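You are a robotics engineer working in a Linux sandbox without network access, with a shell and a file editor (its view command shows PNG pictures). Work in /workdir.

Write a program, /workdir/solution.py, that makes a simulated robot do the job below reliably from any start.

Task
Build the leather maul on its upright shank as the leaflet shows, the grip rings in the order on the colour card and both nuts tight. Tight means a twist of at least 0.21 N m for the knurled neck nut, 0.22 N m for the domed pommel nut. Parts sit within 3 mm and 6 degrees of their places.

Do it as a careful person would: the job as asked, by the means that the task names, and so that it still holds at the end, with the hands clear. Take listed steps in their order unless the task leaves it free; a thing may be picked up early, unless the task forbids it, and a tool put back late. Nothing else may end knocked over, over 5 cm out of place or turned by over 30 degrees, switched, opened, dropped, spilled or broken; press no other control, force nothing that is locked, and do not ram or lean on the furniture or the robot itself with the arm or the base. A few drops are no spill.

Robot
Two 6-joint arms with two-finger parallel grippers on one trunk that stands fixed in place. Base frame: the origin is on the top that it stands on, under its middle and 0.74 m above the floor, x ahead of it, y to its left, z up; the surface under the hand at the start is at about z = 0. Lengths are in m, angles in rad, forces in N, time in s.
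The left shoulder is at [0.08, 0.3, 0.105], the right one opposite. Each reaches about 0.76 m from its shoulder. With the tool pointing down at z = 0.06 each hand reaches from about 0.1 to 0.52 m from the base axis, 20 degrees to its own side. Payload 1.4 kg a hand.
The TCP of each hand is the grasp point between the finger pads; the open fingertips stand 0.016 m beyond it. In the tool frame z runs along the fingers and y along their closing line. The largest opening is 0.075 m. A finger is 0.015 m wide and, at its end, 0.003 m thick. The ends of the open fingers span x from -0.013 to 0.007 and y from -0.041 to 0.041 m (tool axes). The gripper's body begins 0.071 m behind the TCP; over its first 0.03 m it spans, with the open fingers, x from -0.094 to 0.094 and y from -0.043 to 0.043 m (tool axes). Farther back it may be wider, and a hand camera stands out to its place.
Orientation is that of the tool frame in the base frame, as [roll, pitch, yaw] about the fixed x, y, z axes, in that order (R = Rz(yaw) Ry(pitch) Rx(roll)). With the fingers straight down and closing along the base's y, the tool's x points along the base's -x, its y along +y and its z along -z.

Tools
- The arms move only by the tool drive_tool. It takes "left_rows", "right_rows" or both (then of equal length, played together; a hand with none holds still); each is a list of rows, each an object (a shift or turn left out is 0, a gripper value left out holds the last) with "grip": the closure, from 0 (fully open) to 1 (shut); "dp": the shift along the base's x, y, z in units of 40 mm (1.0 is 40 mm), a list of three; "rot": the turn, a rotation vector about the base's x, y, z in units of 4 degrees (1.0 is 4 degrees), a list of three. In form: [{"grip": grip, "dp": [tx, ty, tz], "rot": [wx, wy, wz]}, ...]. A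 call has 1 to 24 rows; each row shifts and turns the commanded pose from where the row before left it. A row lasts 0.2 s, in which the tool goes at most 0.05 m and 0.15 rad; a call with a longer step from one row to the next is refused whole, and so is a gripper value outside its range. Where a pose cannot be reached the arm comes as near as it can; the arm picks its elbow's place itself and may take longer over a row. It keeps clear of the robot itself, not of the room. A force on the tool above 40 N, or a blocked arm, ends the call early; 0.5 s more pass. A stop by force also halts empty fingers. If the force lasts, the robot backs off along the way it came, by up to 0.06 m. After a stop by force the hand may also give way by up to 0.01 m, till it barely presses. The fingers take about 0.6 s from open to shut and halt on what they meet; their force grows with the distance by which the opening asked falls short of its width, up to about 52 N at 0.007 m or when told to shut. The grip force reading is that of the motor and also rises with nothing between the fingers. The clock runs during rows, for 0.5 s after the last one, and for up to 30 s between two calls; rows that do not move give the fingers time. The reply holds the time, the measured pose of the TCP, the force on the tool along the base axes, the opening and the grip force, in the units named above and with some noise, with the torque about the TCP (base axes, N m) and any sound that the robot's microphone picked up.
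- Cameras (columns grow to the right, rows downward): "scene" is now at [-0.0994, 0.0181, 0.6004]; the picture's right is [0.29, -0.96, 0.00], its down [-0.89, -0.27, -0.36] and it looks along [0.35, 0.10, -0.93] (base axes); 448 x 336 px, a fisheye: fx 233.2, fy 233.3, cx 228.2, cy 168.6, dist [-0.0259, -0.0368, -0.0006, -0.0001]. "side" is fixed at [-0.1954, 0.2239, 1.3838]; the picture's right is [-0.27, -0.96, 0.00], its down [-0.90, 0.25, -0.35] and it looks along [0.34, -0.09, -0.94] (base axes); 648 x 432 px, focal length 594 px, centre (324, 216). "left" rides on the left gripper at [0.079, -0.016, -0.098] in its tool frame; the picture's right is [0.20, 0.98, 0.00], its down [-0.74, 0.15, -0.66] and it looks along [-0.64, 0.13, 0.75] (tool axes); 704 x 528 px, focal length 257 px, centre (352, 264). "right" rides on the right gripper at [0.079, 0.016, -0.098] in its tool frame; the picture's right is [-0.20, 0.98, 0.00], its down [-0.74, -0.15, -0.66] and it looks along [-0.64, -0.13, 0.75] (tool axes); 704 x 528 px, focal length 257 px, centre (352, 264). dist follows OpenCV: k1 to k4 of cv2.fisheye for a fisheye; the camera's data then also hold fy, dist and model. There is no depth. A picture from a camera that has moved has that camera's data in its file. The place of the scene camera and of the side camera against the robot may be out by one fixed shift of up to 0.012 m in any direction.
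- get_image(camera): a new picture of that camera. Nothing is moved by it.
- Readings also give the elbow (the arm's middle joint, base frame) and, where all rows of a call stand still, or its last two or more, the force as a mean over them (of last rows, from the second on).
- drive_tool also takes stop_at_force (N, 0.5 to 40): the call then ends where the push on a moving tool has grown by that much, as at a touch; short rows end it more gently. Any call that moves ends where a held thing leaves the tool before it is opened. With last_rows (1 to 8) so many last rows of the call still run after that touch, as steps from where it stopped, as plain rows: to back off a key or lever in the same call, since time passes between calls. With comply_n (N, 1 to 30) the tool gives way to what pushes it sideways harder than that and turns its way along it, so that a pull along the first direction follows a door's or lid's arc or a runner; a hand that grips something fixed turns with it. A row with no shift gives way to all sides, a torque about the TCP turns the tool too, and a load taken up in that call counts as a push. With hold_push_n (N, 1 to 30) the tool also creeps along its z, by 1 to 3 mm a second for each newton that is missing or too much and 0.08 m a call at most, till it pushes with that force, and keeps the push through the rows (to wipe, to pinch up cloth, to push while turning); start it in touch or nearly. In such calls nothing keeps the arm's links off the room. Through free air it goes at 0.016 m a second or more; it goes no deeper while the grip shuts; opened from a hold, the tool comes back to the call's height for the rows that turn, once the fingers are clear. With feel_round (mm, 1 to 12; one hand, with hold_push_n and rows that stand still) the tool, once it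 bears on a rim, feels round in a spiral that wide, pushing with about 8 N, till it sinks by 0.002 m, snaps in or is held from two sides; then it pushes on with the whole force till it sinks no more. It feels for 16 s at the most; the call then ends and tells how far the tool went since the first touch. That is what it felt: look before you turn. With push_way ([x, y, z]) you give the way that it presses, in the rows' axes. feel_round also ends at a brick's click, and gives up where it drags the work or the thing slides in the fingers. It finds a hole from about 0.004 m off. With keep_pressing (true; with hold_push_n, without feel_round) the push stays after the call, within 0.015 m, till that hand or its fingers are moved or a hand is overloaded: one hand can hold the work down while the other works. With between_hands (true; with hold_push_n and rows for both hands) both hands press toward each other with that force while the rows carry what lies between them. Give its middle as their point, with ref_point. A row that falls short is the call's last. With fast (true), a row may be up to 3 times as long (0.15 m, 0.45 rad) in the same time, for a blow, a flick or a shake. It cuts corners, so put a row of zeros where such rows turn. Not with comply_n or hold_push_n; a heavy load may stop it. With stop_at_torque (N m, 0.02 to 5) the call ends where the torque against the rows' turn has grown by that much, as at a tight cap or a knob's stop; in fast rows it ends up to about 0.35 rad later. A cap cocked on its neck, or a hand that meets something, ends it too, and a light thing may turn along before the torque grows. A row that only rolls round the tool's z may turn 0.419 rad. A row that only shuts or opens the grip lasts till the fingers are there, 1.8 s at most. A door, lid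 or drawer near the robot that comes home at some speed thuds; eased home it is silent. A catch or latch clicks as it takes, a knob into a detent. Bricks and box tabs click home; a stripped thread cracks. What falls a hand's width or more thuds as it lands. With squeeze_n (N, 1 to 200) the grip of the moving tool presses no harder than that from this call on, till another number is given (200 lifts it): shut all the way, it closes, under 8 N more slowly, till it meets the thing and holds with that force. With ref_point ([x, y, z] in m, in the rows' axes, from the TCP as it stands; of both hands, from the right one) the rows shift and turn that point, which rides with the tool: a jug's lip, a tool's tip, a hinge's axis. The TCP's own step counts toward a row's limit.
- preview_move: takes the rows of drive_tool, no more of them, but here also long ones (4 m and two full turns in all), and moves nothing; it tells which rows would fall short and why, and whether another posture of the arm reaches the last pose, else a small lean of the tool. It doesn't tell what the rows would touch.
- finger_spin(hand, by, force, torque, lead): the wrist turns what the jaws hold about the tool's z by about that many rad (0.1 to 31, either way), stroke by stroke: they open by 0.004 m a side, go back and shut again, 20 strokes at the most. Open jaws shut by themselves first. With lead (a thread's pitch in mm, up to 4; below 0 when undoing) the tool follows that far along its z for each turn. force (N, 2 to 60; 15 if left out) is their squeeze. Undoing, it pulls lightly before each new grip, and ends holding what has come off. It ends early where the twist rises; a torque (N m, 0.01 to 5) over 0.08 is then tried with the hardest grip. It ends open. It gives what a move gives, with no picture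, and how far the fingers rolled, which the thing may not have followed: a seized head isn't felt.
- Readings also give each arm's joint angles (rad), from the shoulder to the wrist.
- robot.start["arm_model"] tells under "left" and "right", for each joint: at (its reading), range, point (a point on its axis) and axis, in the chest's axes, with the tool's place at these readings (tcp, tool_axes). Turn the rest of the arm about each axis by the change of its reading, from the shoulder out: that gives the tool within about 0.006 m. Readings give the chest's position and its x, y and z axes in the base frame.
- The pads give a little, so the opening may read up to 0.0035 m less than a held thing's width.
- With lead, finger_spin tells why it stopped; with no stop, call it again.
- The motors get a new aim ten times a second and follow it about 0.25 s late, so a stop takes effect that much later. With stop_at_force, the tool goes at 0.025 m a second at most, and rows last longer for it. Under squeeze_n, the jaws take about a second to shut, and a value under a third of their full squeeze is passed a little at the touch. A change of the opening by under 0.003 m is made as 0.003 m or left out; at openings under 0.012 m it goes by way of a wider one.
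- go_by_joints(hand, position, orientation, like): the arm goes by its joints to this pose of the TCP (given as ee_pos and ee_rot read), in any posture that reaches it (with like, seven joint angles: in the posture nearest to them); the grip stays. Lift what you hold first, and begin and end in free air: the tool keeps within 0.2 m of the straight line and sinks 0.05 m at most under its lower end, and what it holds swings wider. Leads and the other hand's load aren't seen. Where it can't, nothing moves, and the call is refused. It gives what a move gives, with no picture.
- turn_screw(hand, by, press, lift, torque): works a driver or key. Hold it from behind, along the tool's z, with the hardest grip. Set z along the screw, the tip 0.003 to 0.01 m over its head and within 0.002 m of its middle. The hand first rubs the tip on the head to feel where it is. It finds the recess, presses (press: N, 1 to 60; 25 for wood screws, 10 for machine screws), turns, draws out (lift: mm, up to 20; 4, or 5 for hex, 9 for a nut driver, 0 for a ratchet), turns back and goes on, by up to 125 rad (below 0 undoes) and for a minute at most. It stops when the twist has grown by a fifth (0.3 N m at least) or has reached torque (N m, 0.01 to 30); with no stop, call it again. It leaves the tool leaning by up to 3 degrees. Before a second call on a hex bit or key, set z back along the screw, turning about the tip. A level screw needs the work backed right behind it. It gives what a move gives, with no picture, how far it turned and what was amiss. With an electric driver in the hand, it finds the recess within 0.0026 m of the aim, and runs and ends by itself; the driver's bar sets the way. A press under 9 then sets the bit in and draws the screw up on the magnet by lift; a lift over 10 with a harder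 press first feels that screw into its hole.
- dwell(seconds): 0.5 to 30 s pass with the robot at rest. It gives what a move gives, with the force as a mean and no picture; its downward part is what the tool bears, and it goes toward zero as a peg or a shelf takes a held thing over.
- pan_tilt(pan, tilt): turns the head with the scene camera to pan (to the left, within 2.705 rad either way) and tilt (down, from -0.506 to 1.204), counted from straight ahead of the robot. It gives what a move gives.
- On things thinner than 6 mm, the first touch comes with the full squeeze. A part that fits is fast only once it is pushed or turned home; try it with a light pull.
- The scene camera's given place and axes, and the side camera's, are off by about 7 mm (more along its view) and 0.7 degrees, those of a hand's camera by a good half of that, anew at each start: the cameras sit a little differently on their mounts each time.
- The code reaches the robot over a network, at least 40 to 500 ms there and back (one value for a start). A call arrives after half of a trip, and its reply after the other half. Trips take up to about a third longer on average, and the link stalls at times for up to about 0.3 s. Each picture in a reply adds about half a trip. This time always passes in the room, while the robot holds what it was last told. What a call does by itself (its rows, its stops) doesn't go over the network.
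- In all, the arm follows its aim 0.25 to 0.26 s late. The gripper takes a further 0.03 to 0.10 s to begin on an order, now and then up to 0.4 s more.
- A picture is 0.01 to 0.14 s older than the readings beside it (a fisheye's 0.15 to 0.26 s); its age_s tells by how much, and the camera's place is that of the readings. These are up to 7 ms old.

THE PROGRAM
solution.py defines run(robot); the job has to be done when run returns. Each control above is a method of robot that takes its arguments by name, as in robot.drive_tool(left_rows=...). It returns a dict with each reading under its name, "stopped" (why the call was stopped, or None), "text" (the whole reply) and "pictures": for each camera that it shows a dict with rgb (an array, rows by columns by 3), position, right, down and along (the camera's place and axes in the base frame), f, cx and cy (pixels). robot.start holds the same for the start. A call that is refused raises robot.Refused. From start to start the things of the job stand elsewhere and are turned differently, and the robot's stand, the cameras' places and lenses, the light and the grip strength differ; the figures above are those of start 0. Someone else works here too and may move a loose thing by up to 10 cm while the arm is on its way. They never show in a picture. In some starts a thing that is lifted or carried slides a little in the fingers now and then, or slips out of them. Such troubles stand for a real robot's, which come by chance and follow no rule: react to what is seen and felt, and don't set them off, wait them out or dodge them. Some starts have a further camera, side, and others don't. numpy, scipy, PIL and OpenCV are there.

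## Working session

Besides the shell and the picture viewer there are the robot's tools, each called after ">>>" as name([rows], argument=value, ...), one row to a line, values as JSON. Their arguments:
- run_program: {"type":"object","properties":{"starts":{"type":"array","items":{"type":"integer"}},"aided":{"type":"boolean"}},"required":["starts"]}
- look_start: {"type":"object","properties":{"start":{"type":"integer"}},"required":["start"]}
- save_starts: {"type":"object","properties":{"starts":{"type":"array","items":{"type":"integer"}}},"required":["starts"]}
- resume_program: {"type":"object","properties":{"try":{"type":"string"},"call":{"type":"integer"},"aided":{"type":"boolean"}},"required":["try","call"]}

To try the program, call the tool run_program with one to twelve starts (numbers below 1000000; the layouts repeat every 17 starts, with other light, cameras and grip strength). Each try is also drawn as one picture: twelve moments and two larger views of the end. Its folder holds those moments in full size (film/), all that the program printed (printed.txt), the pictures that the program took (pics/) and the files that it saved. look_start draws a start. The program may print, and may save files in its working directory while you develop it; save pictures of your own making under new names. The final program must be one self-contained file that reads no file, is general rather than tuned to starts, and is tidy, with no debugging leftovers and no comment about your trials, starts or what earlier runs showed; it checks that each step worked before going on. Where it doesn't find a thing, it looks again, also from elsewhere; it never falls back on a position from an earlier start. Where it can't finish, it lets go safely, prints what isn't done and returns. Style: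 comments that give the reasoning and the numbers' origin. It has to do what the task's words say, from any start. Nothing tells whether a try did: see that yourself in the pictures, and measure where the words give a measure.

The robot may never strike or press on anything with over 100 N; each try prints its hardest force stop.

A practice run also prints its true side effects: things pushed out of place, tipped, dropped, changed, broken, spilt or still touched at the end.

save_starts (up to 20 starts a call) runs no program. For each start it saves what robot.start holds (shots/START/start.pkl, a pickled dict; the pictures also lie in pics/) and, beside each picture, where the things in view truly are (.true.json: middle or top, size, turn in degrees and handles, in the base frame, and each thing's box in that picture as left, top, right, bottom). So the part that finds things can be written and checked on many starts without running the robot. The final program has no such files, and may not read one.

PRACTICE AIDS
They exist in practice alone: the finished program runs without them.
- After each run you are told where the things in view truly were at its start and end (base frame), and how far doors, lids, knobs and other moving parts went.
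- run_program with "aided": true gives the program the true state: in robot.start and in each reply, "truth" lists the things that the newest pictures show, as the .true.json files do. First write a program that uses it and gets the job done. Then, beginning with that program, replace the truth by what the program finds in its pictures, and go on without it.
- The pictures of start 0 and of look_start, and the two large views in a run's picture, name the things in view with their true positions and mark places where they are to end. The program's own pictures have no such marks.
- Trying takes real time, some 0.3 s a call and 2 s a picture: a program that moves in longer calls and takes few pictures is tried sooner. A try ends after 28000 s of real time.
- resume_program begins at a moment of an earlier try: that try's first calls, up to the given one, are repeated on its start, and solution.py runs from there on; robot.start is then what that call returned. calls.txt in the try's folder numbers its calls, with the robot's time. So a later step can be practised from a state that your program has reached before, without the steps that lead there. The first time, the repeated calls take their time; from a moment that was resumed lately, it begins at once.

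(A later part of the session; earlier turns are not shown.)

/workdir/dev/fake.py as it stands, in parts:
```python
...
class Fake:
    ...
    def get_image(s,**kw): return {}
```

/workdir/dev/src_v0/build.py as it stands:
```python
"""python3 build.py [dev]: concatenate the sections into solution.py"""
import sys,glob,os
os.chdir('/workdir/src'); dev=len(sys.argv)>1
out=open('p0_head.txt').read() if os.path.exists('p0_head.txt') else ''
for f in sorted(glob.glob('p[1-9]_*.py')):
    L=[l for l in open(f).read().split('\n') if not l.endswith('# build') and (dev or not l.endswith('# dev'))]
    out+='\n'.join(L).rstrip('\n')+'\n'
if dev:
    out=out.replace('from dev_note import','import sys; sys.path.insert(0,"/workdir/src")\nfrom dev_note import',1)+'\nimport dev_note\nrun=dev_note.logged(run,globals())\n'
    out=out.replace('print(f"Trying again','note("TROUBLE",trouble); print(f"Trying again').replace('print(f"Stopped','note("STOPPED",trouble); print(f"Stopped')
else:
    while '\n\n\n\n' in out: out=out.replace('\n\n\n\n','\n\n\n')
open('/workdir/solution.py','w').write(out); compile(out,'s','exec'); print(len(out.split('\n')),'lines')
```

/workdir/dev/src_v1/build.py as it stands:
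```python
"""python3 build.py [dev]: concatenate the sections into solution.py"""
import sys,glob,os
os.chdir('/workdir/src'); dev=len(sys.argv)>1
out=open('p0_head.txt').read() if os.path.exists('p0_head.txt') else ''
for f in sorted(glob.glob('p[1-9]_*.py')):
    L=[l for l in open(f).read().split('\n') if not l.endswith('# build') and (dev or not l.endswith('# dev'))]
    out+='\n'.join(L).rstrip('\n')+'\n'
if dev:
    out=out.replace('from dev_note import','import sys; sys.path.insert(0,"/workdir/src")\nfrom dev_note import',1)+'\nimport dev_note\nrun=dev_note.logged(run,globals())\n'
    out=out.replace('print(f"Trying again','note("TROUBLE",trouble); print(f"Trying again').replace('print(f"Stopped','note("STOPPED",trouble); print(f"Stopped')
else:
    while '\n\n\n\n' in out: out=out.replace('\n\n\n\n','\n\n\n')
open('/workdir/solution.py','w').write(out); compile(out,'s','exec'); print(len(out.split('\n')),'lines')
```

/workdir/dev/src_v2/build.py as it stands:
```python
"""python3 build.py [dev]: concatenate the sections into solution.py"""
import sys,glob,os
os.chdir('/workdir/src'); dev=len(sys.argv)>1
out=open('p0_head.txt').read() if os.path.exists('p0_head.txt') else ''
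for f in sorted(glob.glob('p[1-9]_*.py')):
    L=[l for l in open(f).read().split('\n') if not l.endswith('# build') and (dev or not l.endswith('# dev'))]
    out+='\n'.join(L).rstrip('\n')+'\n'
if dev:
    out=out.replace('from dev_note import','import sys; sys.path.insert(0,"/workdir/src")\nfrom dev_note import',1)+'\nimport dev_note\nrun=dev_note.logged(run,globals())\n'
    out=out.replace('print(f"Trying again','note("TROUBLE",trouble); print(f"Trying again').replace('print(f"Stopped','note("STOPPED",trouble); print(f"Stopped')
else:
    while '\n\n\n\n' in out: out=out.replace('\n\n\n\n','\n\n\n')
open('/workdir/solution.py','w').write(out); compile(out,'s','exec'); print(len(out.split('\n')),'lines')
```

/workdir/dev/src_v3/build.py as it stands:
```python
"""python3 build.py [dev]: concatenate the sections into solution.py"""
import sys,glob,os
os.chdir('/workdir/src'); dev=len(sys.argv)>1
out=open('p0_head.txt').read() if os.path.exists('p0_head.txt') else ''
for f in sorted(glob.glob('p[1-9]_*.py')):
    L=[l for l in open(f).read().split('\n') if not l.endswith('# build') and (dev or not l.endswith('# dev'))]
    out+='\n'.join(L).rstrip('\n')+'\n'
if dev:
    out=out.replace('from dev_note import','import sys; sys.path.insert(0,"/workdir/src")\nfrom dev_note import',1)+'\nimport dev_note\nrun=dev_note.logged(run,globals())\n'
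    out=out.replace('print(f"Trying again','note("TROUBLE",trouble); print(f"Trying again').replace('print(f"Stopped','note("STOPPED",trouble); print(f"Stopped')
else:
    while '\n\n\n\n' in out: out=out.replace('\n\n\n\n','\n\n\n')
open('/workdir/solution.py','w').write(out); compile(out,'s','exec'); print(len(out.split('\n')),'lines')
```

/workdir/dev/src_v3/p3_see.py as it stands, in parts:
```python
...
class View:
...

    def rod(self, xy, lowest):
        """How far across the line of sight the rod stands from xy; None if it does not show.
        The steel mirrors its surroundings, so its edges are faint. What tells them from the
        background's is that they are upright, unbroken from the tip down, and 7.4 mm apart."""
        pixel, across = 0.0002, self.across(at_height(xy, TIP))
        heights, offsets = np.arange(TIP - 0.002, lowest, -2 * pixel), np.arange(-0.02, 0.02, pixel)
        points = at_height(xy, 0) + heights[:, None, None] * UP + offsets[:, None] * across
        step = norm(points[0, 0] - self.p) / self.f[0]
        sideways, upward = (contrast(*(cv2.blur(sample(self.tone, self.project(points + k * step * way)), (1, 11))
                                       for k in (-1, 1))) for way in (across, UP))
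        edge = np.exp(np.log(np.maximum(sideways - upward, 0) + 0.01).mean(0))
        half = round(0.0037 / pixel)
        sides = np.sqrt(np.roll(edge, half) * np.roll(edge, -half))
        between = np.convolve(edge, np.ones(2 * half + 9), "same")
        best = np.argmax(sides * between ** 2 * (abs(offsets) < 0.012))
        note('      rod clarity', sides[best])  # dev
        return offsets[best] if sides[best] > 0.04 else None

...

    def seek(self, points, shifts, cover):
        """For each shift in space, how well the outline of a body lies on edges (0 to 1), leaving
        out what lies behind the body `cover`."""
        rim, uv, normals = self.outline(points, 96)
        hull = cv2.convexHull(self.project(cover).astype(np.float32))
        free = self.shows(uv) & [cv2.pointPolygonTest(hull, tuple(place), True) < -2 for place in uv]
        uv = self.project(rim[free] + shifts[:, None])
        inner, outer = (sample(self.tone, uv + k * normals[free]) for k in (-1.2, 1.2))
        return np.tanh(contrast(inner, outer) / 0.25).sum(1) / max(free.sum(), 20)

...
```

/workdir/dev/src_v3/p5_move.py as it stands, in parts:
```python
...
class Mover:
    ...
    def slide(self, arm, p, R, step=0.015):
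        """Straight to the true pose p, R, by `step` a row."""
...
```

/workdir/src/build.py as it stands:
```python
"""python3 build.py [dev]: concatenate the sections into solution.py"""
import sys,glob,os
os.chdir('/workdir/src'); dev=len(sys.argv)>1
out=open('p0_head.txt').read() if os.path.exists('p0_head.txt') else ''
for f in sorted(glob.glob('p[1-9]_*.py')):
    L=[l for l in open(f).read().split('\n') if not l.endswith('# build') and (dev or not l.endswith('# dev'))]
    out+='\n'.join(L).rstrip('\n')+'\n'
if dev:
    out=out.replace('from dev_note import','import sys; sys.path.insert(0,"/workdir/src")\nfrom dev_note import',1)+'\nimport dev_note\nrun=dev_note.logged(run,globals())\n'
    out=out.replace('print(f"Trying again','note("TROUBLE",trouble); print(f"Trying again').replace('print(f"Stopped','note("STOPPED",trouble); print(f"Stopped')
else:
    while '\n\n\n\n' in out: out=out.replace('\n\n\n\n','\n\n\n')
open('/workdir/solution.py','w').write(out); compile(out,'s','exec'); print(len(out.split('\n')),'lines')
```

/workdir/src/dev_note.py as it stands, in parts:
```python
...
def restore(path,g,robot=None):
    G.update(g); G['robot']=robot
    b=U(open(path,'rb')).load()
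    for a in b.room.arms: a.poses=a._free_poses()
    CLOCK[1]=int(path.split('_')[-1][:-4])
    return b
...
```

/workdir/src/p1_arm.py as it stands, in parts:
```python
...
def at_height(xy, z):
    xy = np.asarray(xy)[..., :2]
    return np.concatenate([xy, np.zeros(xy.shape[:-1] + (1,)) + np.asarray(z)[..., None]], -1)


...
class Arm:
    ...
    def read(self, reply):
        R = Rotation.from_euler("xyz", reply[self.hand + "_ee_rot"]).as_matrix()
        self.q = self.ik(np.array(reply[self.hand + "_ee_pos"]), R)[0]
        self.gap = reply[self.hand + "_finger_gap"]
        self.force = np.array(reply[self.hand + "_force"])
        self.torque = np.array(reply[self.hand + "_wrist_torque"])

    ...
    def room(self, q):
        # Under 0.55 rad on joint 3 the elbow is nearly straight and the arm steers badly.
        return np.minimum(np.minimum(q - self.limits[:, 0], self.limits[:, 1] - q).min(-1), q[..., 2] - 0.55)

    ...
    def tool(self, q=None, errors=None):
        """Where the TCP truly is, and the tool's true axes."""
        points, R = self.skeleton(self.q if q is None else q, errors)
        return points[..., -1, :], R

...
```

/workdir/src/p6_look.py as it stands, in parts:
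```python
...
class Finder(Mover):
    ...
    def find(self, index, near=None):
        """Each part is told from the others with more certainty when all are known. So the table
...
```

```bash
cd /workdir; grep -h "let down" runs/0[23]*/notes.txt | awk '$6>150' | cut -c1-120 | head -60; for f in runs/0[23]*/notes.txt; do echo $f $(grep -m1 "take head" $f | cut -c1-50) '|' $(grep -m1 "TRUE" $f | cut -d']' -f2-3| cut -c1-70) '|' $(grep -m1 "let down" $f | cut -d']' -f2-); done | cut -c1-220
```

```text
[180s #79] let down 185.722 189.0 [-0.1 -0.6 -1.3]
[189s #80] let down 189.029 189.0 [ 1.1  0.2 -0.7]
[148s #77] let down 188.651 189.0 [-0.6 -0.6  0.9]
[172s #84] let down 188.347 189.0 [-0.2  0.  -0.8]
[187s #80] let down 187.691 189.0 [ 0.8 -0.4  0.4]
[163s #84] let down 188.596 189.0 [-0.3 -1.  -1.1]
[179s #89] let down 189.043 189.0 [-0.1  0.7 -0.9]
[169s #82] let down 186.673 189.0 [ 2.1 -0.5 -0.6]
[194s #81] let down 187.162 189.0 [ 1.3 -0.4 -0.7]
[200s #100] let down 186.604 189.0 [ 0.2 -0.1 -2.2]
[166s #84] let down 187.711 189.0 [-0.7  0.6 -1.5]
[193s #84] let down 187.019 189.0 [ 1.2  1.2 -1.5]
[174s #79] let down 188.958 189.0 [-0.6  0.6 -1.2]
[162s #81] let down 186.475 189.0 [ 0.   0.5 -2.2]
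[188s #78] let down 188.701 189.0 [-0.2 -1.1 -0.6]
[149s #81] let down 189.286 189.0 [-0.3  0.  -1.2]
[190s #79] let down 187.668 189.0 [-0.1  0.2 -1.4]
[168s #83] let down 189.122 189.0 [ 0.4 -0.1 -1.2]
[181s #84] let down 187.585 189.0 [-0.3  0.1 -1.1]
[156s #75] let down 188.69 189.0 [ 0.  -0.1 -1. ]
[169s #80] let down 186.233 189.0 [ 0.7  0.4 -1.7]
[154s #77] let down 187.035 189.0 [ 1.  -0.2 -0.5]
[175s #86] let down 183.54 189.0 [-6.8 -3.6  8.5]
[165s #78] let down 185.782 189.0 [0.4 1.  0.7]
[624s #292] let down 188.766 189.0 [ 0.8 -0.3 -0.7]
[162s #86] let down 121.265 189.0 [ -8.4 -10.   15.7]
runs/020_start3/notes.txt [134s #56] take head left -26 55 off [-0.54 0.26 | TRUE along,side,up [-1.44 1.4 7. ] tilt 0 model up 5.771 | let down 185.722 189.0 [-0.1 -0.6 -1.3]
runs/021_start0/notes.txt [143s #55] take head right 60 55 off [ 0.23 -0.61 | TRUE along,side,up [-1.37 0.35 8. ] tilt 1 model up 7.202 | let down 189.029 189.0 [ 1.1 0.2 -0.7]
runs/021_start19/notes.txt [114s #55] take head right 40 55 off [-0.15 0.88 | TRUE along,side,up [-0.1 -1.41 4. ] tilt 2 model up 6.053 | let down 188.651 189.0 [-0.6 -0.6 0.9]
runs/021_start21/notes.txt [133s #62] take head left -90 55 off [-0.31 -0.36 | TRUE along,side,up [-0.91 -1.06 6. ] tilt 0 model up 6.009 | let down 188.347 189.0 [-0.2 0. -0.8]
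runs/023_start0/notes.txt [144s #58] take head right 60 55 off [-0.81 -0.39 | TRUE along,side,up [-0.17 2.22 6. ] tilt 0 model up 6.343 | let down 187.691 189.0 [ 0.8 -0.4 0.4]
runs/023_start19/notes.txt [126s #60] take head right 40 55 off [0.53 2.54 1. | TRUE along,side,up [ 1.32 -1.52 7. ] tilt 0 model up 7.241 | let down 188.596 189.0 [-0.3 -1. -1.1]
runs/023_start21/notes.txt [142s #69] take head left -90 55 off [-0.09 -0.37 | TRUE along,side,up [-1. -0.08 6. ] tilt 0 model up 5.86 | let down 189.043 189.0 [-0.1 0.7 -0.9]
runs/024_start35/notes.txt [123s #58] take head left -105 55 off [-0.3 0.32 | TRUE along,side,up [-0.38 -2.22 8. ] tilt 0 model up 6.459 | let down 186.673 189.0 [ 2.1 -0.5 -0.6]
runs/024_start38/notes.txt [146s #57] take head left -91 55 off [-0.04 -0.29 | TRUE along,side,up [ 0.1 -0.98 7. ] tilt 1 model up 6.766 | let down 187.162 189.0 [ 1.3 -0.4 -0.7]
runs/024_start39/notes.txt [128s #59] take head right 47 55 off [ 0.3 0.52 | TRUE along,side,up [-2.02 -2.24 6. ] tilt 0 model up 5.942 | let down 186.604 189.0 [ 0.2 -0.1 -2.2]
runs/024_start42/notes.txt [128s #58] take head right 55 55 off [-0.22 0.11 | TRUE along,side,up [ 0.97 -0.27 7. ] tilt 0 model up 5.311 | let down 187.711 189.0 [-0.7 0.6 -1.5]
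runs/024_start47/notes.txt [144s #57] take head right 78 55 off [-0.14 -0.97 | TRUE along,side,up [-0.15 -0.98 3. ] tilt 0 model up 5.556 | let down 187.019 189.0 [ 1.2 1.2 -1.5]
runs/024_start50/notes.txt [137s #59] take head right 77 55 off [ 0.08 0.25 | TRUE along,side,up [0.38 0.89 8. ] tilt 0 model up 6.034 | let down 188.958 189.0 [-0.6 0.6 -1.2]
runs/025_start36/notes.txt [130s #61] take head right 41 55 off [-0.67 -1.66 | TRUE along,side,up [-0.12 -1.41 5. ] tilt 0 model up 6.446 | let down 186.475 189.0 [ 0. 0.5 -2.2]
runs/025_start38/notes.txt [144s #57] take head left -91 55 off [-0.02 0.15 | TRUE along,side,up [ 0.1 -1.01 6. ] tilt 0 model up 5.538 | let down 188.701 189.0 [-0.2 -1.1 -0.6]
runs/025_start43/notes.txt [112s #58] take head left -47 55 off [ 0.24 -0.95 | TRUE along,side,up [0. 0.02 6. ] tilt 1 model up 6.016 | let down 189.286 189.0 [-0.3 0. -1.2]
runs/025_start45/notes.txt [148s #58] take head right 66 55 off [-0.98 -0.52 | TRUE along,side,up [-0.12 -1.44 6. ] tilt 0 model up 6.051 | let down 187.668 189.0 [-0.1 0.2 -1.4]
runs/025_start46/notes.txt [126s #58] take head left -23 55 off [ 0.32 -0.63 | TRUE along,side,up [-0.73 0.71 5. ] tilt 0 model up 5.993 | let down 189.122 189.0 [ 0.4 -0.1 -1.2]
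runs/025_start50/notes.txt [138s #60] take head right 77 55 off [ 0.43 0.49 | TRUE along,side,up [ 0. -0.01 7. ] tilt 0 model up 5.371 | let down 187.585 189.0 [-0.3 0.1 -1.1]
runs/027_start36/notes.txt | TRUE along,side,up [ 0.64 -0.77 6. ] tilt 1 model up 6.256 | let down 38.874 37.0 [-0.6 -1.2 -0.6]
runs/028_start36/notes.txt | |
runs/029_start36/notes.txt | TRUE along,side,up [-0.75 0.67 5. ] tilt 1 model up 5.424 | let down 37.888 37.0 [ 1.1 -0.5 0.6]
runs/030_start36/notes.txt | TRUE along,side,up [0. 0. 6.] tilt 1 model up 6.327 | let down 26.641 27.0 [ 1. -0.3 0.7]
runs/031_start53/notes.txt [122s #54] take head right 40 55 off [ 0.12 -0.48 | TRUE along,side,up [0.75 0.67 6. ] tilt 1 model up 6.995 | let down 188.69 189.0 [ 0. -0.1 -1. ]
runs/031_start60/notes.txt [116s #57] take head right 22 55 off [-0.27 -0.18 | TRUE along,side,up [-0.1 -1.41 4. ] tilt 1 model up 4.51 | let down 81.649 83.454 [-0.3 0.4 -0.5]
runs/031_start62/notes.txt [134s #60] take head right 64 55 off [-0.55 -0.73 | TRUE along,side,up [0. 0.01 6. ] tilt 1 model up 6.086 | let down 186.233 189.0 [ 0.7 0.4 -1.7]
runs/031_start63/notes.txt [119s #56] take head left -23 55 off [-0.28 0.08 | TRUE along,side,up [-1.37 -1.47 6. ] tilt 0 model up 5.667 | let down 187.035 189.0 [ 1. -0.2 -0.5]
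runs/031_start67/notes.txt [135s #61] take head right 77 55 off [-0.28 -0.11 | TRUE along,side,up [0.37 0.95 7. ] tilt 1 model up 7.196 | let down 183.54 189.0 [-6.8 -3.6 8.5]
runs/031_start68/notes.txt [123s #54] take head right 60 55 off [-0.24 0.23 | TRUE along,side,up [-0.52 0.87 7. ] tilt 0 model up 6.125 | let down 185.782 189.0 [0.4 1. 0.7]
runs/032_start60/notes.txt [117s #58] take head right 22 55 off [ 0.05 -0.33 | TRUE along,side,up [0. 0.02 5. ] tilt 180 model up 4.936 | let down 188.766 189.0 [ 0.8 -0.3 -0.7]
runs/034_start121/notes.txt [126s #63] take head right 41 55 off [ 0.32 -0.32 | TRUE along,side,up [ 0.53 -2.19 8. ] tilt 1 model up 6.66 | let down 121.265 189.0 [ -8.4 -10. 15.7]
```

```bash
cd /workdir; cat src/p6_look.py; cat src/p2_room.py
```

```text
from p5_move import *  # build


# ---------------------------------------------------------------------------- finding things

# Places on the table that one of the arms can reach, 4 cm apart.
CELLS = at_height(grid(np.arange(0, 0.62, 0.04), np.arange(-0.64, 0.65, 0.04)), 0.005)
SEATED = 0.004        # a part on its seat shows within 2 mm of it, and the next one 8 mm or more off


class Finder(Mover):
    """Moves the cameras about and keeps the map up to date."""

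    def picture(self, arm):
        return self.robot.get_image(camera=arm.hand)["pictures"][arm.hand]

    def view(self, arm):
        return View(self.picture(arm), arm, self.room.table_colour)

    def overview(self, pan=0.0, tilt=1.0):
        self.robot.pan_tilt(pan=pan, tilt=tilt)
        # The fisheye's picture is up to 0.26 s old, so the head has to rest first.
        self.robot.dwell(seconds=0.5)
        return View(self.robot.get_image(camera="scene")["pictures"]["scene"], None, self.room.table_colour)

    def raise_hands(self):
        """Nothing is known of the table yet, so the hands go straight up and then back."""
        for arm in self.room.arms:
            self.grip(arm, FULL_GAP)
            self.slide(arm, at_height(arm.tool()[0], 0.27), aim(0.0, 38 * DEG), step=0.03)
            self.slide(arm, *arm.tool(self.rests(arm)[0]), step=0.03)

    def find_fixtures(self):
        """The shank's plate, the card and the leaflet, roughly, from the head's camera."""
        far = np.arange(0.25, 0.76, 0.012), np.arange(-0.7, 0.71, 0.012), np.arange(-60, 61, 4) * DEG
        near = np.arange(0.12, 0.55, 0.008), np.arange(-0.5, 0.51, 0.008), np.arange(-90, 90, 15) * DEG
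        wanted = [(Box, PLATE, plate_template(PLATE, 0.008), grid(*near)),
                  (Sign, CARD_SIZE, sign_template(CARD_SIZE, 0.012), grid(*far)),
                  (Sign, LEAFLET_SIZE, sign_template(LEAFLET_SIZE, 0.012), grid(*far))]
        best, views = [(0, None)] * 3, []
        for pan, tilt in ((0, 1.0), (0.5, 0.9), (-0.5, 0.9), (0, 0.7)):
            views.append(self.overview(pan, tilt))
            self.room.table_colour = views[0].table_colour
            for k, (kind, size, template, poses) in enumerate(wanted):
                pose, score = best_pose(views[-1:], template, poses)
                if score > best[k][0]:
                    best[k] = score, kind(pose[:2], pose[2], size)
            note('fixtures', [(round(s, 2), b.xy, round(b.yaw / DEG)) for s, b in best])  # dev
            if min(score for score, _ in best) > 0.6:
                break
        for name, (score, _) in zip(("shank", "colour card", "leaflet"), best):
            if score < 0.45:
                raise Trouble(f"the {name} was not found")
        self.room.plate, self.room.card, self.room.leaflet = (box for _, box in best)
        self.room.add_overview(views[0])

    def scan(self, arm, points, weights, used):
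        """Look from where the most of these weighted points show well, and unlike the `used`
        postures. Returns the picture and how well each point showed, or None."""
        def quality(q):
            framed, rays = arm.frames(q, points)
            steep = -unit(rays)[..., 2]
            # Within 0.3 m a ring is over 27 px wide; at 0.5 m, or under 25 degrees, its bore is lost.
            return framed * np.clip((0.5 - norm(rays)) / 0.2, 0, 1) * np.clip((steep - 0.42) / 0.2, 0, 1)

        def share(q):
            worth = quality(q) * weights
            counted = worth > 0.02 * worth.max()
            return worth[counted] @ self.room.in_sight(arm, q, points[counted]) / worth.sum()

        postures = arm.poses[:2000]
        merit = quality(postures) @ weights
        for q in used:
            merit[norm(postures - q) < 0.5] = 0
        if not self.go_to_best(arm, postures, merit, share):
            return None
        used.append(arm.q)
        picture = self.picture(arm)
        seen = self.room.add_look(View(picture, arm, self.room.table_colour))
        note('scan', arm.hand, len(seen), 'of', len(self.room.things))  # dev
        return picture, quality(arm.q) * self.room.in_sight(arm, arm.q, points)

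    def survey(self):
        """Calibrate each arm on seven pictures of the parts, then refine the fixtures' places."""
        room, views = self.room, []
        boxes = room.plate, room.card, room.leaflet
        edges = [sign.face(np.array([-0.4, 0, 0.4]) * sign.size[1], 0.005) for sign in boxes[1:]]
        marks = np.vstack([[at_height(t.xy, 0.005) for t in (*room.things, room.plate)], *edges])
        points = np.vstack([marks, CELLS])
        for arm in room.arms:
            weights = np.r_[np.ones(len(marks)), 0.04 * np.exp(-(norm(CELLS[:, :2] - room.plate.xy) / 0.35) ** 2)]
            used, pictures = [], []
            while len(used) < 7 or room.looks[arm] < 5 and len(used) < 12:
                picture, shown = self.scan(arm, points, weights, used) or (None, None)
                if picture is None:
                    break
                pictures.append(picture)
                weights *= 1 - 0.5 * shown
            if room.looks[arm] < 3:
                raise Trouble(f"the {arm.hand} hand sees too few parts to be calibrated")
            # In the median of the pictures only the fingers stay sharp.
            room.add_fingers(View(dict(pictures[0], rgb=np.median([p["rgb"] for p in pictures], 0)), arm, room.table_colour))
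            views += [(picture, arm) for picture in pictures]
            self.park(arm)
        views = [View(picture, arm, room.table_colour) for picture, arm in views]
        for box, template in zip(boxes, (plate_template, sign_template, sign_template)):
            pose = np.r_[box.xy, box.yaw]
            for slack, span in ((0.006, 0.036), (0.003, 0.006), (0.0015, 0.002)):
                around = grid(*[np.linspace(-span, span, 13)] * 2, np.linspace(-1, 1, 7) * min(span / box.size[1] * 2, 0.2))
                pose, score = best_pose(views, template(box.size, slack), pose + around)
            note('refined', score, (pose[:2] - box.xy) * 1e3, (pose[2] - box.yaw) / DEG, pose[:2] * 1e3)  # dev
            box.xy, box.yaw = pose[:2], pose[2]
        room.doubt = 0.0
        note('fingers', [len(f) for f in room.fingers.values()])  # dev

    def look_at(self, arm, points, merit, used=(), depth=0.035, allowed=lambda q: True):
        """Take the arm to where all the points are in view, which lie at most `depth` inside
        what is looked at, and away from the `used` postures. `merit` rates lines of sight."""
        framed, rays = arm.frames(arm.poses, points)
        merit = framed.all(1) * merit(rays.mean(1)) * (1 - 0.05 * norm(arm.poses - arm.q))
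        for q in used:
            merit[norm(arm.poses - q) < 0.6] = 0
        return self.go_to_best(arm, arm.poses, merit, lambda q: self.room.in_sight(arm, q, points, depth).all() and allowed(q))

    def inspect(self, arm, thing):
        """Whether the part shows at its place from a good viewpoint."""
        middle = at_height(thing.xy, thing.shape.middle)
        points = middle + 0.8 * thing.shape.bulk * np.vstack([UP, turn(2, np.arange(4) * np.pi / 2)[:, 0]])

        def merit(ray):
            return np.exp(-((norm(ray) - 0.2) / 0.1) ** 2) * np.clip(-unit(ray)[:, 2] - 0.5, 0, 0.3)

        return self.look_at(arm, points, merit, depth=2 * thing.shape.bulk) and thing in self.room.add_look(self.view(arm))

    def read_card(self):
        room = self.room
        corners = room.card.face(np.array([-0.04, 0.06, -0.04, 0.06]), np.array([0.02, 0.02, 0.13, 0.13]))
        facing = unit(np.cross(corners[2] - corners[0], corners[1] - corners[0]))
        for arm in sorted(room.arms, key=lambda arm: norm(arm.foot[:2] - room.card.xy)):
            used = []
            while len(used) < 3 and self.look_at(arm, corners, lambda ray: unit(ray) @ facing * 0.2 / np.maximum(norm(ray), 0.2), used):
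                used.append(arm.q)
                if room.read_card(self.view(arm)):
                    return
            self.park(arm)
        raise Trouble("the colour card could not be read")

    def find(self, index, near=None):
        """Each part is told from the others with more certainty when all are known. So the table
        is searched while any from `index` on is missing: first `near` where one was lost, then
        wherever the head's camera shows something new. If that ends without it, the result is
        the place of anything unknown that has shown."""
        room = self.room
        unseen, bares = np.ones(len(CELLS)), []
        used = {arm: [] for arm in room.arms}
        for look in range(24):
            if not room.missing(index):
                note('assigned', room.costs.round(0))  # dev
                return None
            note('assign', room.costs.round(0))  # dev
            if look % 8 == (0 if near is None else 2):
                for arm in room.arms:
                    self.park(arm)
                for pan in (0, 0.6, -0.6)[:1 + 2 * (look > 2)]:
                    room.add_overview(self.overview(pan, 1.1))
            hints = [t for t in room.things if not t.sightings]
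            weights = np.exp(-(norm(CELLS[:, :2] - room.plate.xy) / 0.4) ** 2)
            if near is not None:
                weights += 10 * np.exp(-(norm(CELLS[:, :2] - near) / 0.12) ** 2)
            points = np.vstack([CELLS, *(at_height(t.xy, 0.005) for t in hints)])
            weights = np.r_[weights * unseen, np.full(len(hints), 30)]
            focus = weights @ points / weights.sum()
            # The nearer arm takes two looks out of three.
            arm = sorted(room.arms, key=lambda arm: norm(arm.foot - focus))[look % 3 == 2]
            self.park(room.other(arm))
            picture, shown = self.scan(arm, points, weights, used[arm]) or (None, np.zeros(len(points)))
            bares += [room.bare(View(picture, arm, room.table_colour))] if picture else []
            unseen *= 1 - 0.85 * shown[:len(CELLS)]
            ruled_out = [t for t, well in zip(hints, shown[len(CELLS):]) if well > 0.5 and not t.sightings]
            room.things = [t for t in room.things if t not in ruled_out]
        room.things = [t for t in room.things if t.sightings]
        return room.stray(bares, room.missing(index)[0]) if bares and room.missing(index) else None

    def surround(self, xy):
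        """Up to five views of the table round xy, from different sides."""
        weights, views = np.exp(-(norm(CELLS[:, :2] - xy) / 0.08) ** 2), []
        for arm in sorted(self.room.arms, key=lambda arm: -norm(arm.foot[:2] - xy)):
            self.park(self.room.other(arm))
            used = []
            for _ in range(5 - len(views) if arm.foot[1] * xy[1] > 0 else 2 * (abs(xy[1]) < 0.15)):
                seen = self.scan(arm, CELLS, weights, used)
                views += [View(seen[0], arm, self.room.table_colour)] if seen else []
        return views

    def rise(self, index, arm):
        """How far over its seat a part shows on the shank; None if the stack ends below it. It is
        enough if `arm`, which has just left the part, sees it seated; else more views are added."""
        room, shape = self.room, ORDER[index]
        centre = at_height(room.plate.xy, SEATS[index] + shape.middle)
        rises = np.arange(-0.016, np.clip(TIP - SEATS[index], 0.03, 0.08), 0.0005)
        points = centre + np.array([[0, 0, -0.01], [0, 0, 0.03]])

        def merit(ray):
            slope = np.arcsin(-unit(ray)[:, 2])
            return np.exp(-((norm(ray) - 0.17) / 0.1) ** 2 - ((slope - 0.3) / 0.4) ** 2)

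        scores, used, rise = [], {each: [] for each in room.arms}, -1
        for k, viewer in enumerate([arm] + 2 * sorted(room.arms, key=lambda each: norm(each.foot - centre))):
            if viewer and (k == 0 or self.look_at(viewer, points, merit, used[viewer], 0.05)):
                used[viewer].append(viewer.q)
                view = self.view(viewer)
                scores.append(view.stack_ends(shape, centre, rises))
                score = np.mean(scores, 0)
                # The plain head shows with a score of 0.3 to 0.6, the other parts with 0.5 to 0.9,
                # and the background of the bare rod with up to 0.4 in a single view.
                rise = rises[score.argmax()] if score.max() > (0.23 if arm and shape is HEAD else 0.33) else -1
                note('   rise', rise * 1e3, score.max(), 'this view', rises[scores[-1].argmax()] * 1e3, scores[-1].max())  # dev
                dump_seat(view, room, index, rise)  # dev
                if abs(rise) < SEATED and (arm or len(scores) > 2):
                    break
        return rise if rise > -SEATED else None
from p1_arm import *  # build


# ---------------------------------------------------------------------------- the things

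class Shape:
    """A turned part, given by the radius of the bore in its top face and by its outline as
    (radius, height) pairs, all in mm."""

    def __init__(self, name, bore, *outline):
        self.name, self.bore = name, bore / 1000
        self.profile = np.array(outline) / 1000
        self.radius, self.height = self.profile.max(0)
        self.middle = self.height / 2
        # Fingertips go almost down to the table, but take the tall head above its middle.
        self.hold = 0.003 if self.height < 0.03 else 0.04
        self.bulk = np.hypot(self.radius, self.height / 2)
        angle = np.linspace(0, 2 * np.pi, 48, endpoint=False)
        self.points = np.array([[r * np.cos(a), r * np.sin(a), z - self.middle]
                                for r, z in self.profile for a in angle])


# Sizes of the kit, measured in calibrated pictures.
HEAD = Shape("head", 6.2, (25, 0), (28, 3), (28, 57), (25, 60))
WIDE_WASHER = Shape("wide washer", 6, (22, 0), (23, 1), (23, 7), (22, 8))
NECK_NUT = Shape("neck nut", 5.6, (15.5, 0), (16.3, 1), (16.3, 13), (15.5, 14))
RING = Shape("ring", 4.2, (15, 0), (16, 1), (16, 9), (15, 10))
SMALL_WASHER = Shape("small washer", 4.2, (15, 0), (16, 1), (16, 7), (15, 8))
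POMMEL = Shape("pommel nut", 0, (14, 0), (17, 4), (18, 10), (17, 15), (14, 19), (7, 22))
# On its side the head has to be pinched at the height of its axis.
LYING_HEAD = Shape("head", 6.2, *HEAD.profile * 1000)
LYING_HEAD.hold = 0.022
# The leaflet's order, from the bottom up.
ORDER = [HEAD, WIDE_WASHER, NECK_NUT] + [RING] * 9 + [SMALL_WASHER, POMMEL]
PLATE = np.array([0.09, 0.12, 0.008])    # the board under the socket
SOCKET_TOP = 0.020
SEATS = SOCKET_TOP + np.cumsum([0] + [shape.height for shape in ORDER])
TIP = 0.211                              # height of the shank's upper end
ROD = 0.004                              # radius of its upper half
LEAN = 30 * DEG                          # card and leaflet lean back by this
ARMS_APART = 0.04                        # the robot itself keeps its arms this far apart


class Box:
    """An upright box. `size` is along its heading, across it, and up."""

    def __init__(self, xy, yaw, size):
        self.xy, self.yaw, self.size = np.array(xy, float), yaw, np.array(size)

    def local(self, points):
        return (points - at_height(self.xy, 0)) @ turn(2, self.yaw)

    def distance(self, points):
        return norm(np.maximum(abs(self.local(points)) - self.size * [0.5, 0.5, 1], 0))


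class Sign(Box):
    """Card or leaflet: a sheet that leans back over its foot and faces against its heading."""

    def distance(self, points):
        x, _, z = np.moveaxis(self.local(points), -1, 0)
        return np.maximum(super().distance(points), z * np.sin(LEAN) - (x + self.size[0] / 2) * np.cos(LEAN))

    def face(self, right, up):
        """Points of the sheet, counted from the middle of its lower edge."""
        local = np.stack(np.broadcast_arrays(up * np.sin(LEAN) - self.size[0] / 2, -right, up * np.cos(LEAN)), -1)
        return at_height(self.xy, 0) + local @ turn(2, self.yaw).T


CARD_SIZE = (0.100, 0.200, 0.135)
LEAFLET_SIZE = (0.193, 0.420, 0.265)
# The card's nine colour stripes, from number 1 at the head end: 0.064 wide, 0.01 high.
STRIPES = 0.0305 + 0.01137 * np.arange(9)
STRIPE_MIDDLE = 0.004


class Room:
    """What is known to stand on the table, and how far points are from it."""

    def __init__(self, start):
        self.arms = [Arm(start, hand) for hand in ("left", "right")]
        self.things = []
        self.card = self.leaflet = self.plate = None
        self.base_plates = [Box(arm.foot[:2], 0, (0.072, 0.2, 0.006)) for arm in self.arms]
        self.guarded = [Box(arm.foot[:2], 0, (0.075, 0.215, 0.06)) for arm in self.arms]
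        self.built = SOCKET_TOP           # how high the shank is filled
        # Until the survey is done, the head's camera and each arm can be 25 mm out.
        self.doubt = 0.04

    def other(self, arm):
        return self.arms[arm is self.arms[0]]

    def posts(self, skip=None):
        """Upright cylinders as x, y, radius, top."""
        posts = [(-0.02, 0, 0.06, 0.25), (-0.07, 0, 0.06, 0.7)]      # the head's mast leans back
        posts += [(*thing.xy, thing.shape.radius, thing.shape.height) for thing in self.things if thing is not skip]
        if self.plate and skip is not self.plate:
            # The socket, then head, grip and rod with the 2 to 3 mm that they can lean.
            steps = (0.033, SOCKET_TOP), (0.03, min(self.built, SEATS[2])), (0.019, self.built), (ROD + 0.003, TIP)
            posts += [(*self.plate.xy, *step) for step in steps]
        return np.array(posts)

    def distance(self, points, skip=None):
        """Distance to all but the table top and the arms."""
        under = self.plate if skip in self.things and self.floor(skip.xy, skip.shape) else None
        return np.minimum(cylinder_distance(points, self.posts(skip)), self.box_distance(points, under))

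    def box_distance(self, points, skip=None):
        boxes = (self.card, self.leaflet, self.plate, *self.base_plates)
        return np.min([box.distance(points) for box in boxes if box not in (None, skip)], 0)

    def floor(self, xy, shape):
        """How much the plate raises a part at xy: 5 mm if it leans on the edge, 8 mm if on top."""
        return 0.006 * (self.plate.distance(at_height(xy, 0)) < shape.radius - 0.005)

    def arm_distance(self, points, arm):
        centres, radii = arm.balls()
        nearest = (cdist(points.reshape(-1, 3), centres) - radii).min(1).reshape(points.shape[:-1])
        return np.minimum(nearest, base_distance(points, arm.true_foot()))

    def guard_distance(self, arm, q, gap):
        """For each ball of the hand, the distance to where the robot refuses to take it: near the
        feet, the shoulder and the upper arm. It goes by its readings; the sizes are from preview_move."""
        centres = arm.balls(q, gap, 0 * arm.errors)[0]
        hand, upper_arm = centres[..., :-10, :], centres[..., -5:, :]
        shoulder = arm.foot + turn(2, q[..., :1]) @ [0.033, 0, 0.105]
        return np.min([norm(hand - shoulder) - 0.042, norm(hand[..., None, :] - upper_arm[..., None, :, :]).min(-1) - 0.032,
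                       *(box.distance(hand) for box in self.guarded), base_distance(hand, arm.foot)], 0)

    def clearance(self, arm, q, gap=None, touching=None, alone=False):
        """Free space around the arm at postures q. With `touching`, fingers and load may meet
        that thing and the table; with `alone`, all of the other arm but its base is taken to be away."""
        centres, radii = arm.balls(q, gap)
        hand = len(radii) - 10
        free = np.minimum(self.distance(centres) - self.doubt, centres[..., 2])
        if touching:
            working = list(range(2 * len(FINGER_BALLS))) + [hand - 1] * bool(arm.load)
            free[..., working] = self.distance(centres[..., working, :], touching)
        other = self.other(arm)
        apart = base_distance(centres, other.true_foot()) if alone else self.arm_distance(centres, other)
        free = np.minimum(free, apart - ARMS_APART)
        free[..., :hand] = np.minimum(free[..., :hand], self.guard_distance(arm, q, gap))
        return (free - radii).min(-1)

    def in_sight(self, arm, q, points, stop_short=0.035):
        """Whether the camera of the arm at posture q has a free line to each point."""
        eye = arm.camera(q)[0]
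        rays = points - eye
        samples = eye + np.linspace(0.02, norm(rays) - stop_short, 40)[..., None] * unit(rays)
        free = np.minimum(self.distance(samples), self.arm_distance(samples, self.other(arm)))
        return np.minimum(free, base_distance(samples, arm.true_foot())).min(0) > 0


def cylinder_distance(points, posts):
    flat = points.reshape(-1, 3)
    beside = np.maximum(cdist(flat[:, :2], posts[:, :2]) - posts[:, 2], 0)
    above = np.maximum(flat[:, 2:] - posts[:, 3], 0)
    return np.sqrt((beside * beside + above * above).min(1)).reshape(points.shape[:-1])


def base_distance(points, foot):
    return cylinder_distance(points, np.array([[*foot[:2], 0.055, 0.155]]))
```

```bash
cd /workdir; grep -n "    def \|^def \|^class " src/p3_see.py src/p4_map.py; python3 - <<'E'
import re
s=open('/workdir/src/p3_see.py').read()
i=s.index('    def rod('); j=s.find('\n    def ',i+10); j=j if j>0 else i+2500
print(s[i:j])
i=s.index('    def seek('); j=s.find('\n    def ',i+10); j=j if j>0 else i+2500
print(s[i:j])
E
cat src/resume.py; cat src/dev_note.py | head -90
```

```text
src/p3_see.py:6:def contrast(a, b):
src/p3_see.py:12:def chroma(tone):
src/p3_see.py:16:def sample(image, uv):
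src/p3_see.py:25:class View:
src/p3_see.py:33:    def __init__(self, picture, arm=None, table_colour=None):
src/p3_see.py:47:    def _find_table(self, colour):
src/p3_see.py:66:    def project(self, points):
src/p3_see.py:74:    def shows(self, uv, border=2):
src/p3_see.py:79:    def outline(self, points, count=48):
src/p3_see.py:92:    def edges(self, uv, normals, reach):
src/p3_see.py:107:    def fit(self, shape, centre, reach=0.005):
src/p3_see.py:124:    def bore(self, top):
src/p3_see.py:143:    def finger_ray(self, side):
src/p3_see.py:160:    def round_things(self):
src/p3_see.py:190:    def colour_of(self, shape, centre):
src/p3_see.py:203:    def across(self, point):
src/p3_see.py:207:    def rod(self, xy, lowest):
src/p3_see.py:225:    def stack_ends(self, shape, centre, rises):
src/p3_see.py:242:    def seek(self, points, shifts, cover):
src/p3_see.py:252:    def stands_out(self, points, shifts, slack):
src/p3_see.py:265:    def value(self, layer, points):
src/p3_see.py:273:def paper_on_table(view, inner, outer):
src/p3_see.py:277:def paper_edge(view, inner, outer):
src/p3_see.py:282:def print_on_paper(view, inner, outer):
src/p3_see.py:287:def board_on_table(view, inner, outer):
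src/p3_see.py:292:def sign_template(size, slack):
src/p3_see.py:305:def stripes_template(slack):
src/p3_see.py:315:def plate_template(size, slack):
src/p3_see.py:324:def best_pose(views, template, poses):
src/p4_map.py:6:class Sighting:
src/p4_map.py:10:    def __init__(self, view, shape, centre, fit):
src/p4_map.py:23:    def locate(self, shape):
src/p4_map.py:32:class Thing:
src/p4_map.py:35:    def __init__(self, xy, shape, doubt):
src/p4_map.py:41:    def typical(self, feature):
src/p4_map.py:45:    def unlike(self, shape):
src/p4_map.py:62:def unlike_colour(colour, shape, wanted):
src/p4_map.py:85:class Map(Room):
src/p4_map.py:89:    def __init__(self, start):
src/p4_map.py:97:    def add(self, thing):
src/p4_map.py:101:    def outlines(self, view):
src/p4_map.py:121:    def add_overview(self, view):
src/p4_map.py:128:    def add_fingers(self, view):
src/p4_map.py:134:    def bare(self, view):
src/p4_map.py:139:    def stray(self, bares, shape):
src/p4_map.py:150:    def fallen(self, views, shape, xy, reach):
src/p4_map.py:174:    def missing(self, first):
src/p4_map.py:178:    def read_card(self, view):
src/p4_map.py:196:    def assign(self, first):
src/p4_map.py:211:    def choices(self, index):
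src/p4_map.py:213:        def alike(k):
src/p4_map.py:218:    def match(self, view, sightings):
src/p4_map.py:237:    def add_look(self, view):
src/p4_map.py:256:    def discover(self, sighting):
src/p4_map.py:267:    def adjust(self):
src/p4_map.py:295:    def _terms(self, arm, first):
src/p4_map.py:307:        def misses(errors, xy):
src/p4_map.py:313:        def term(x):
    def rod(self, xy, lowest):
        """How far across the line of sight the rod stands from xy; None if it does not show.
        The steel mirrors its surroundings, so its edges are faint. What tells them from the
        background's is that they are upright, unbroken from the tip down, and 7.4 mm apart."""
        pixel, across = 0.0002, self.across(at_height(xy, TIP))
        heights, offsets = np.arange(TIP - 0.002, lowest, -2 * pixel), np.arange(-0.02, 0.02, pixel)
        points = at_height(xy, 0) + heights[:, None, None] * UP + offsets[:, None] * across
        step = norm(points[0, 0] - self.p) / self.f[0]
        sideways, upward = (contrast(*(cv2.blur(sample(self.tone, self.project(points + k * step * way)), (1, 11))
                                       for k in (-1, 1))) for way in (across, UP))
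        edge = np.exp(np.log(np.maximum(sideways - upward, 0) + 0.01).mean(0))
        half = round(0.0037 / pixel)
        sides = np.sqrt(np.roll(edge, half) * np.roll(edge, -half))
        between = np.convolve(edge, np.ones(2 * half + 9), "same")
        best = np.argmax(sides * between ** 2 * (abs(offsets) < 0.012))
        note('      rod clarity', sides[best])  # dev
        return offsets[best] if sides[best] > 0.04 else None

    def seek(self, points, shifts, cover):
        """For each shift in space, how well the outline of a body lies on edges (0 to 1), leaving
        out what lies behind the body `cover`."""
        rim, uv, normals = self.outline(points, 96)
        hull = cv2.convexHull(self.project(cover).astype(np.float32))
        free = self.shows(uv) & [cv2.pointPolygonTest(hull, tuple(place), True) < -2 for place in uv]
        uv = self.project(rim[free] + shifts[:, None])
        inner, outer = (sample(self.tone, uv + k * normals[free]) for k in (-1.2, 1.2))
        return np.tanh(contrast(inner, outer) / 0.25).sum(1) / max(free.sum(), 20)

s=robot.start
print({k:s[k] for k in('right_ee_pos','right_ee_rot','right_force','right_finger_gap')},[(t['name'],t['centre'],t['tilt']) for t in s['truth'] if 'maul' in t['name']])
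import numpy as np
np.set_printoptions(precision=2,suppress=True,linewidth=190)
CLOCK=[0,0]; NOTES=[]; QUIET=[False]
def note(*a):
    a=[(round(float(x),3) if isinstance(x,(float,np.floating)) else x) for x in a]
    s=f'[{CLOCK[0]:.0f}s #{CLOCK[1]}] '+' '.join(str(x).replace('\n','') for x in a); NOTES.append(s)
    if not QUIET[0]: print(s)
import pickle,cv2
TRUTH=[None]; DUMPS=[]; LAST={}
def _pack(view):
    return dict(p=view.p,R=view.R,f=view.f,centre=view.centre,hand=view.arm.hand,q=view.q,pic=LAST.get('n'),truth=TRUTH[0],clock=tuple(CLOCK))
def dump(view,arm,room,rod,part,rise):
    p,R=arm.tool(view.q if view.arm is arm else None)
    DUMPS.append(dict(_pack(view),kind='align',worker=arm.hand,tool=(p,R),gap=arm.gap,shape=arm.load.shape.name,load=(arm.load.centre.copy(),arm.load.axes.copy()),xy=room.plate.xy.copy(),built=room.built,rod=rod,part=part,rise=rise))
def dump_seat(view,room,index,shift):
    DUMPS.append(dict(_pack(view),kind='seat',xy=room.plate.xy.copy(),index=index,shift=shift))
def true_state(b,arm):
    if not LAST.get('aided'): return
    T=b.robot.get_image(camera=arm.hand).get('truth') or []
    sh=[t for t in T if 'shank' in t['name']]; hi=[t for t in T if t['centre'][2]>.21]
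    if sh and hi:
        p,R=arm.tool(); h=np.cross(R[:,1],[0,0,1]); d=np.array(hi[0]['centre'])-[*sh[0]['centre'][:2],.211+arm.load.shape.middle]
        note('   TRUE along,side,up',np.array([d@h,d@R[:,1],d[2]])*1e3,'tilt',hi[0]['tilt'],'model up',((p+R@arm.load.centre)[2]-.211-arm.load.shape.middle)*1e3)
def true_nut(b,arm,shape):
    T=[t for t in b.robot.log[-1][2].get('truth') or [] if shape.name.split()[0] in t['name'] or 'shank' in t['name']]
    if T: note('   TRUE nut',[(t['centre'][2],t['yaw'],t['tilt']) for t in T])
class Log:
    def __init__(s,robot):
        s.r=robot; s.start=robot.start; s.Refused=robot.Refused; s.log=[('start',{},s.strip(robot.start))]; LAST['aided']='truth' in robot.start; LAST['n']=0
    def strip(s,r):
        r=dict(r); r['pictures']={c:{k:v for k,v in p.items() if k!='rgb'} for c,p in r.get('pictures',{}).items()}; return r
    def __getattr__(s,n):
        f=getattr(s.r,n)
        def g(**kw):
            r=f(**kw); s.log.append((n,kw,s.strip(r))); CLOCK[0]=r.get('clock',CLOCK[0]); CLOCK[1]+=1
            if r.get('pictures'): LAST['n']+=1; TRUTH[0]=r.get('truth')
            ex=[l for l in r.get('text','').split('\n') if l and not l.startswith(('stops so far','clock','left_','right_','chest','head pan')) and 'joints allow' not in l]
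            if ex and n!='get_image': note('   !',n,' '.join(ex)[:300])
            return r
        return g
import copyreg,os
G={}
class P(pickle.Pickler):
    def persistent_id(s,o):
        if isinstance(o,Log): return 'robot'
        if type(o).__name__=='Shape':
            return [k for k,v in G.items() if v is o][0]
        if isinstance(o,type) and G.get(o.__name__) is o and o.__name__!='Rotation': return o.__name__
    def reducer_override(s,o):
        if not isinstance(o,type) and G.get(type(o).__name__) is type(o): return (blank,(type(o),),o.__dict__)
        return NotImplemented
def blank(c): return object.__new__(c)
class U(pickle.Unpickler):
    def persistent_load(s,k): return G[k]
def checkpoint(b,tag=''):
    if os.path.exists('/workdir/src/stop_after') and b.done>int(open('/workdir/src/stop_after').read()): raise KeyError('stop')
    poses=[a.poses for a in b.room.arms]
    for a in b.room.arms: a.poses=None
    with open(f'ck_{CLOCK[1]}.pkl','wb') as f: P(f).dump(b)
    for a,p in zip(b.room.arms,poses): a.poses=p
    note('checkpoint',tag)
def restore(path,g,robot=None):
    G.update(g); G['robot']=robot
    b=U(open(path,'rb')).load()
    for a in b.room.arms: a.poses=a._free_poses()
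    CLOCK[1]=int(path.split('_')[-1][:-4])
    return b
def logged(fn,g):
    def run(robot):
        import traceback,time
        L=Log(robot); QUIET[0]=True; G.update(g); t0=time.time()
        try:
            if 'arm_model' in robot.start and not robot.start.get('clock'): fn(L)
            else:
                g['note']=note; exec(open('/workdir/src/resume.py').read(),dict(g,robot=L,restore=lambda p:restore('/workdir/runs/'+p,g,L),LAST=LAST))
        except Exception: note(traceback.format_exc().replace('\n',' | ')); print(traceback.format_exc()[-900:])
        finally:
            pickle.dump(L.log,open('log.pkl','wb')); pickle.dump(DUMPS,open('dumps.pkl','wb')); open('notes.txt','w').write('\n'.join(NOTES)+'\n'); print('end',CLOCK,LAST['n'],round(time.time()-t0))
    return run
```

```bash
cd /workdir/src; cat > resume.py <<'E'
b=restore('034_start121/ck_52.pkl')
for a in b.room.arms: a.read(robot.start)
arm=b.room.arms[1]
def T():
    r=robot.log[-1][2]
    return [(t['centre'],t['tilt']) for t in r.get('truth') or [] if 'shank' in t['name'] or 'head' in t['name']]
p0,R0=arm.tool()
robot.get_image(camera='right')
z=p0[2]
for k in range(22):
    before=arm.tool()[0]
    b.slide(arm,at_height(p0,before[2]-0.003),R0,step=0.003)
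    p=arm.tool()[0]
    print(k,((p-p0)*1e3).round(1),round((before[2]-p[2])*1e3,1),arm.force,T())
    if p0[2]-0.003*(k+1)<p[2]-0.012: break
E
python3 build.py dev
```

```text
2176 lines
```

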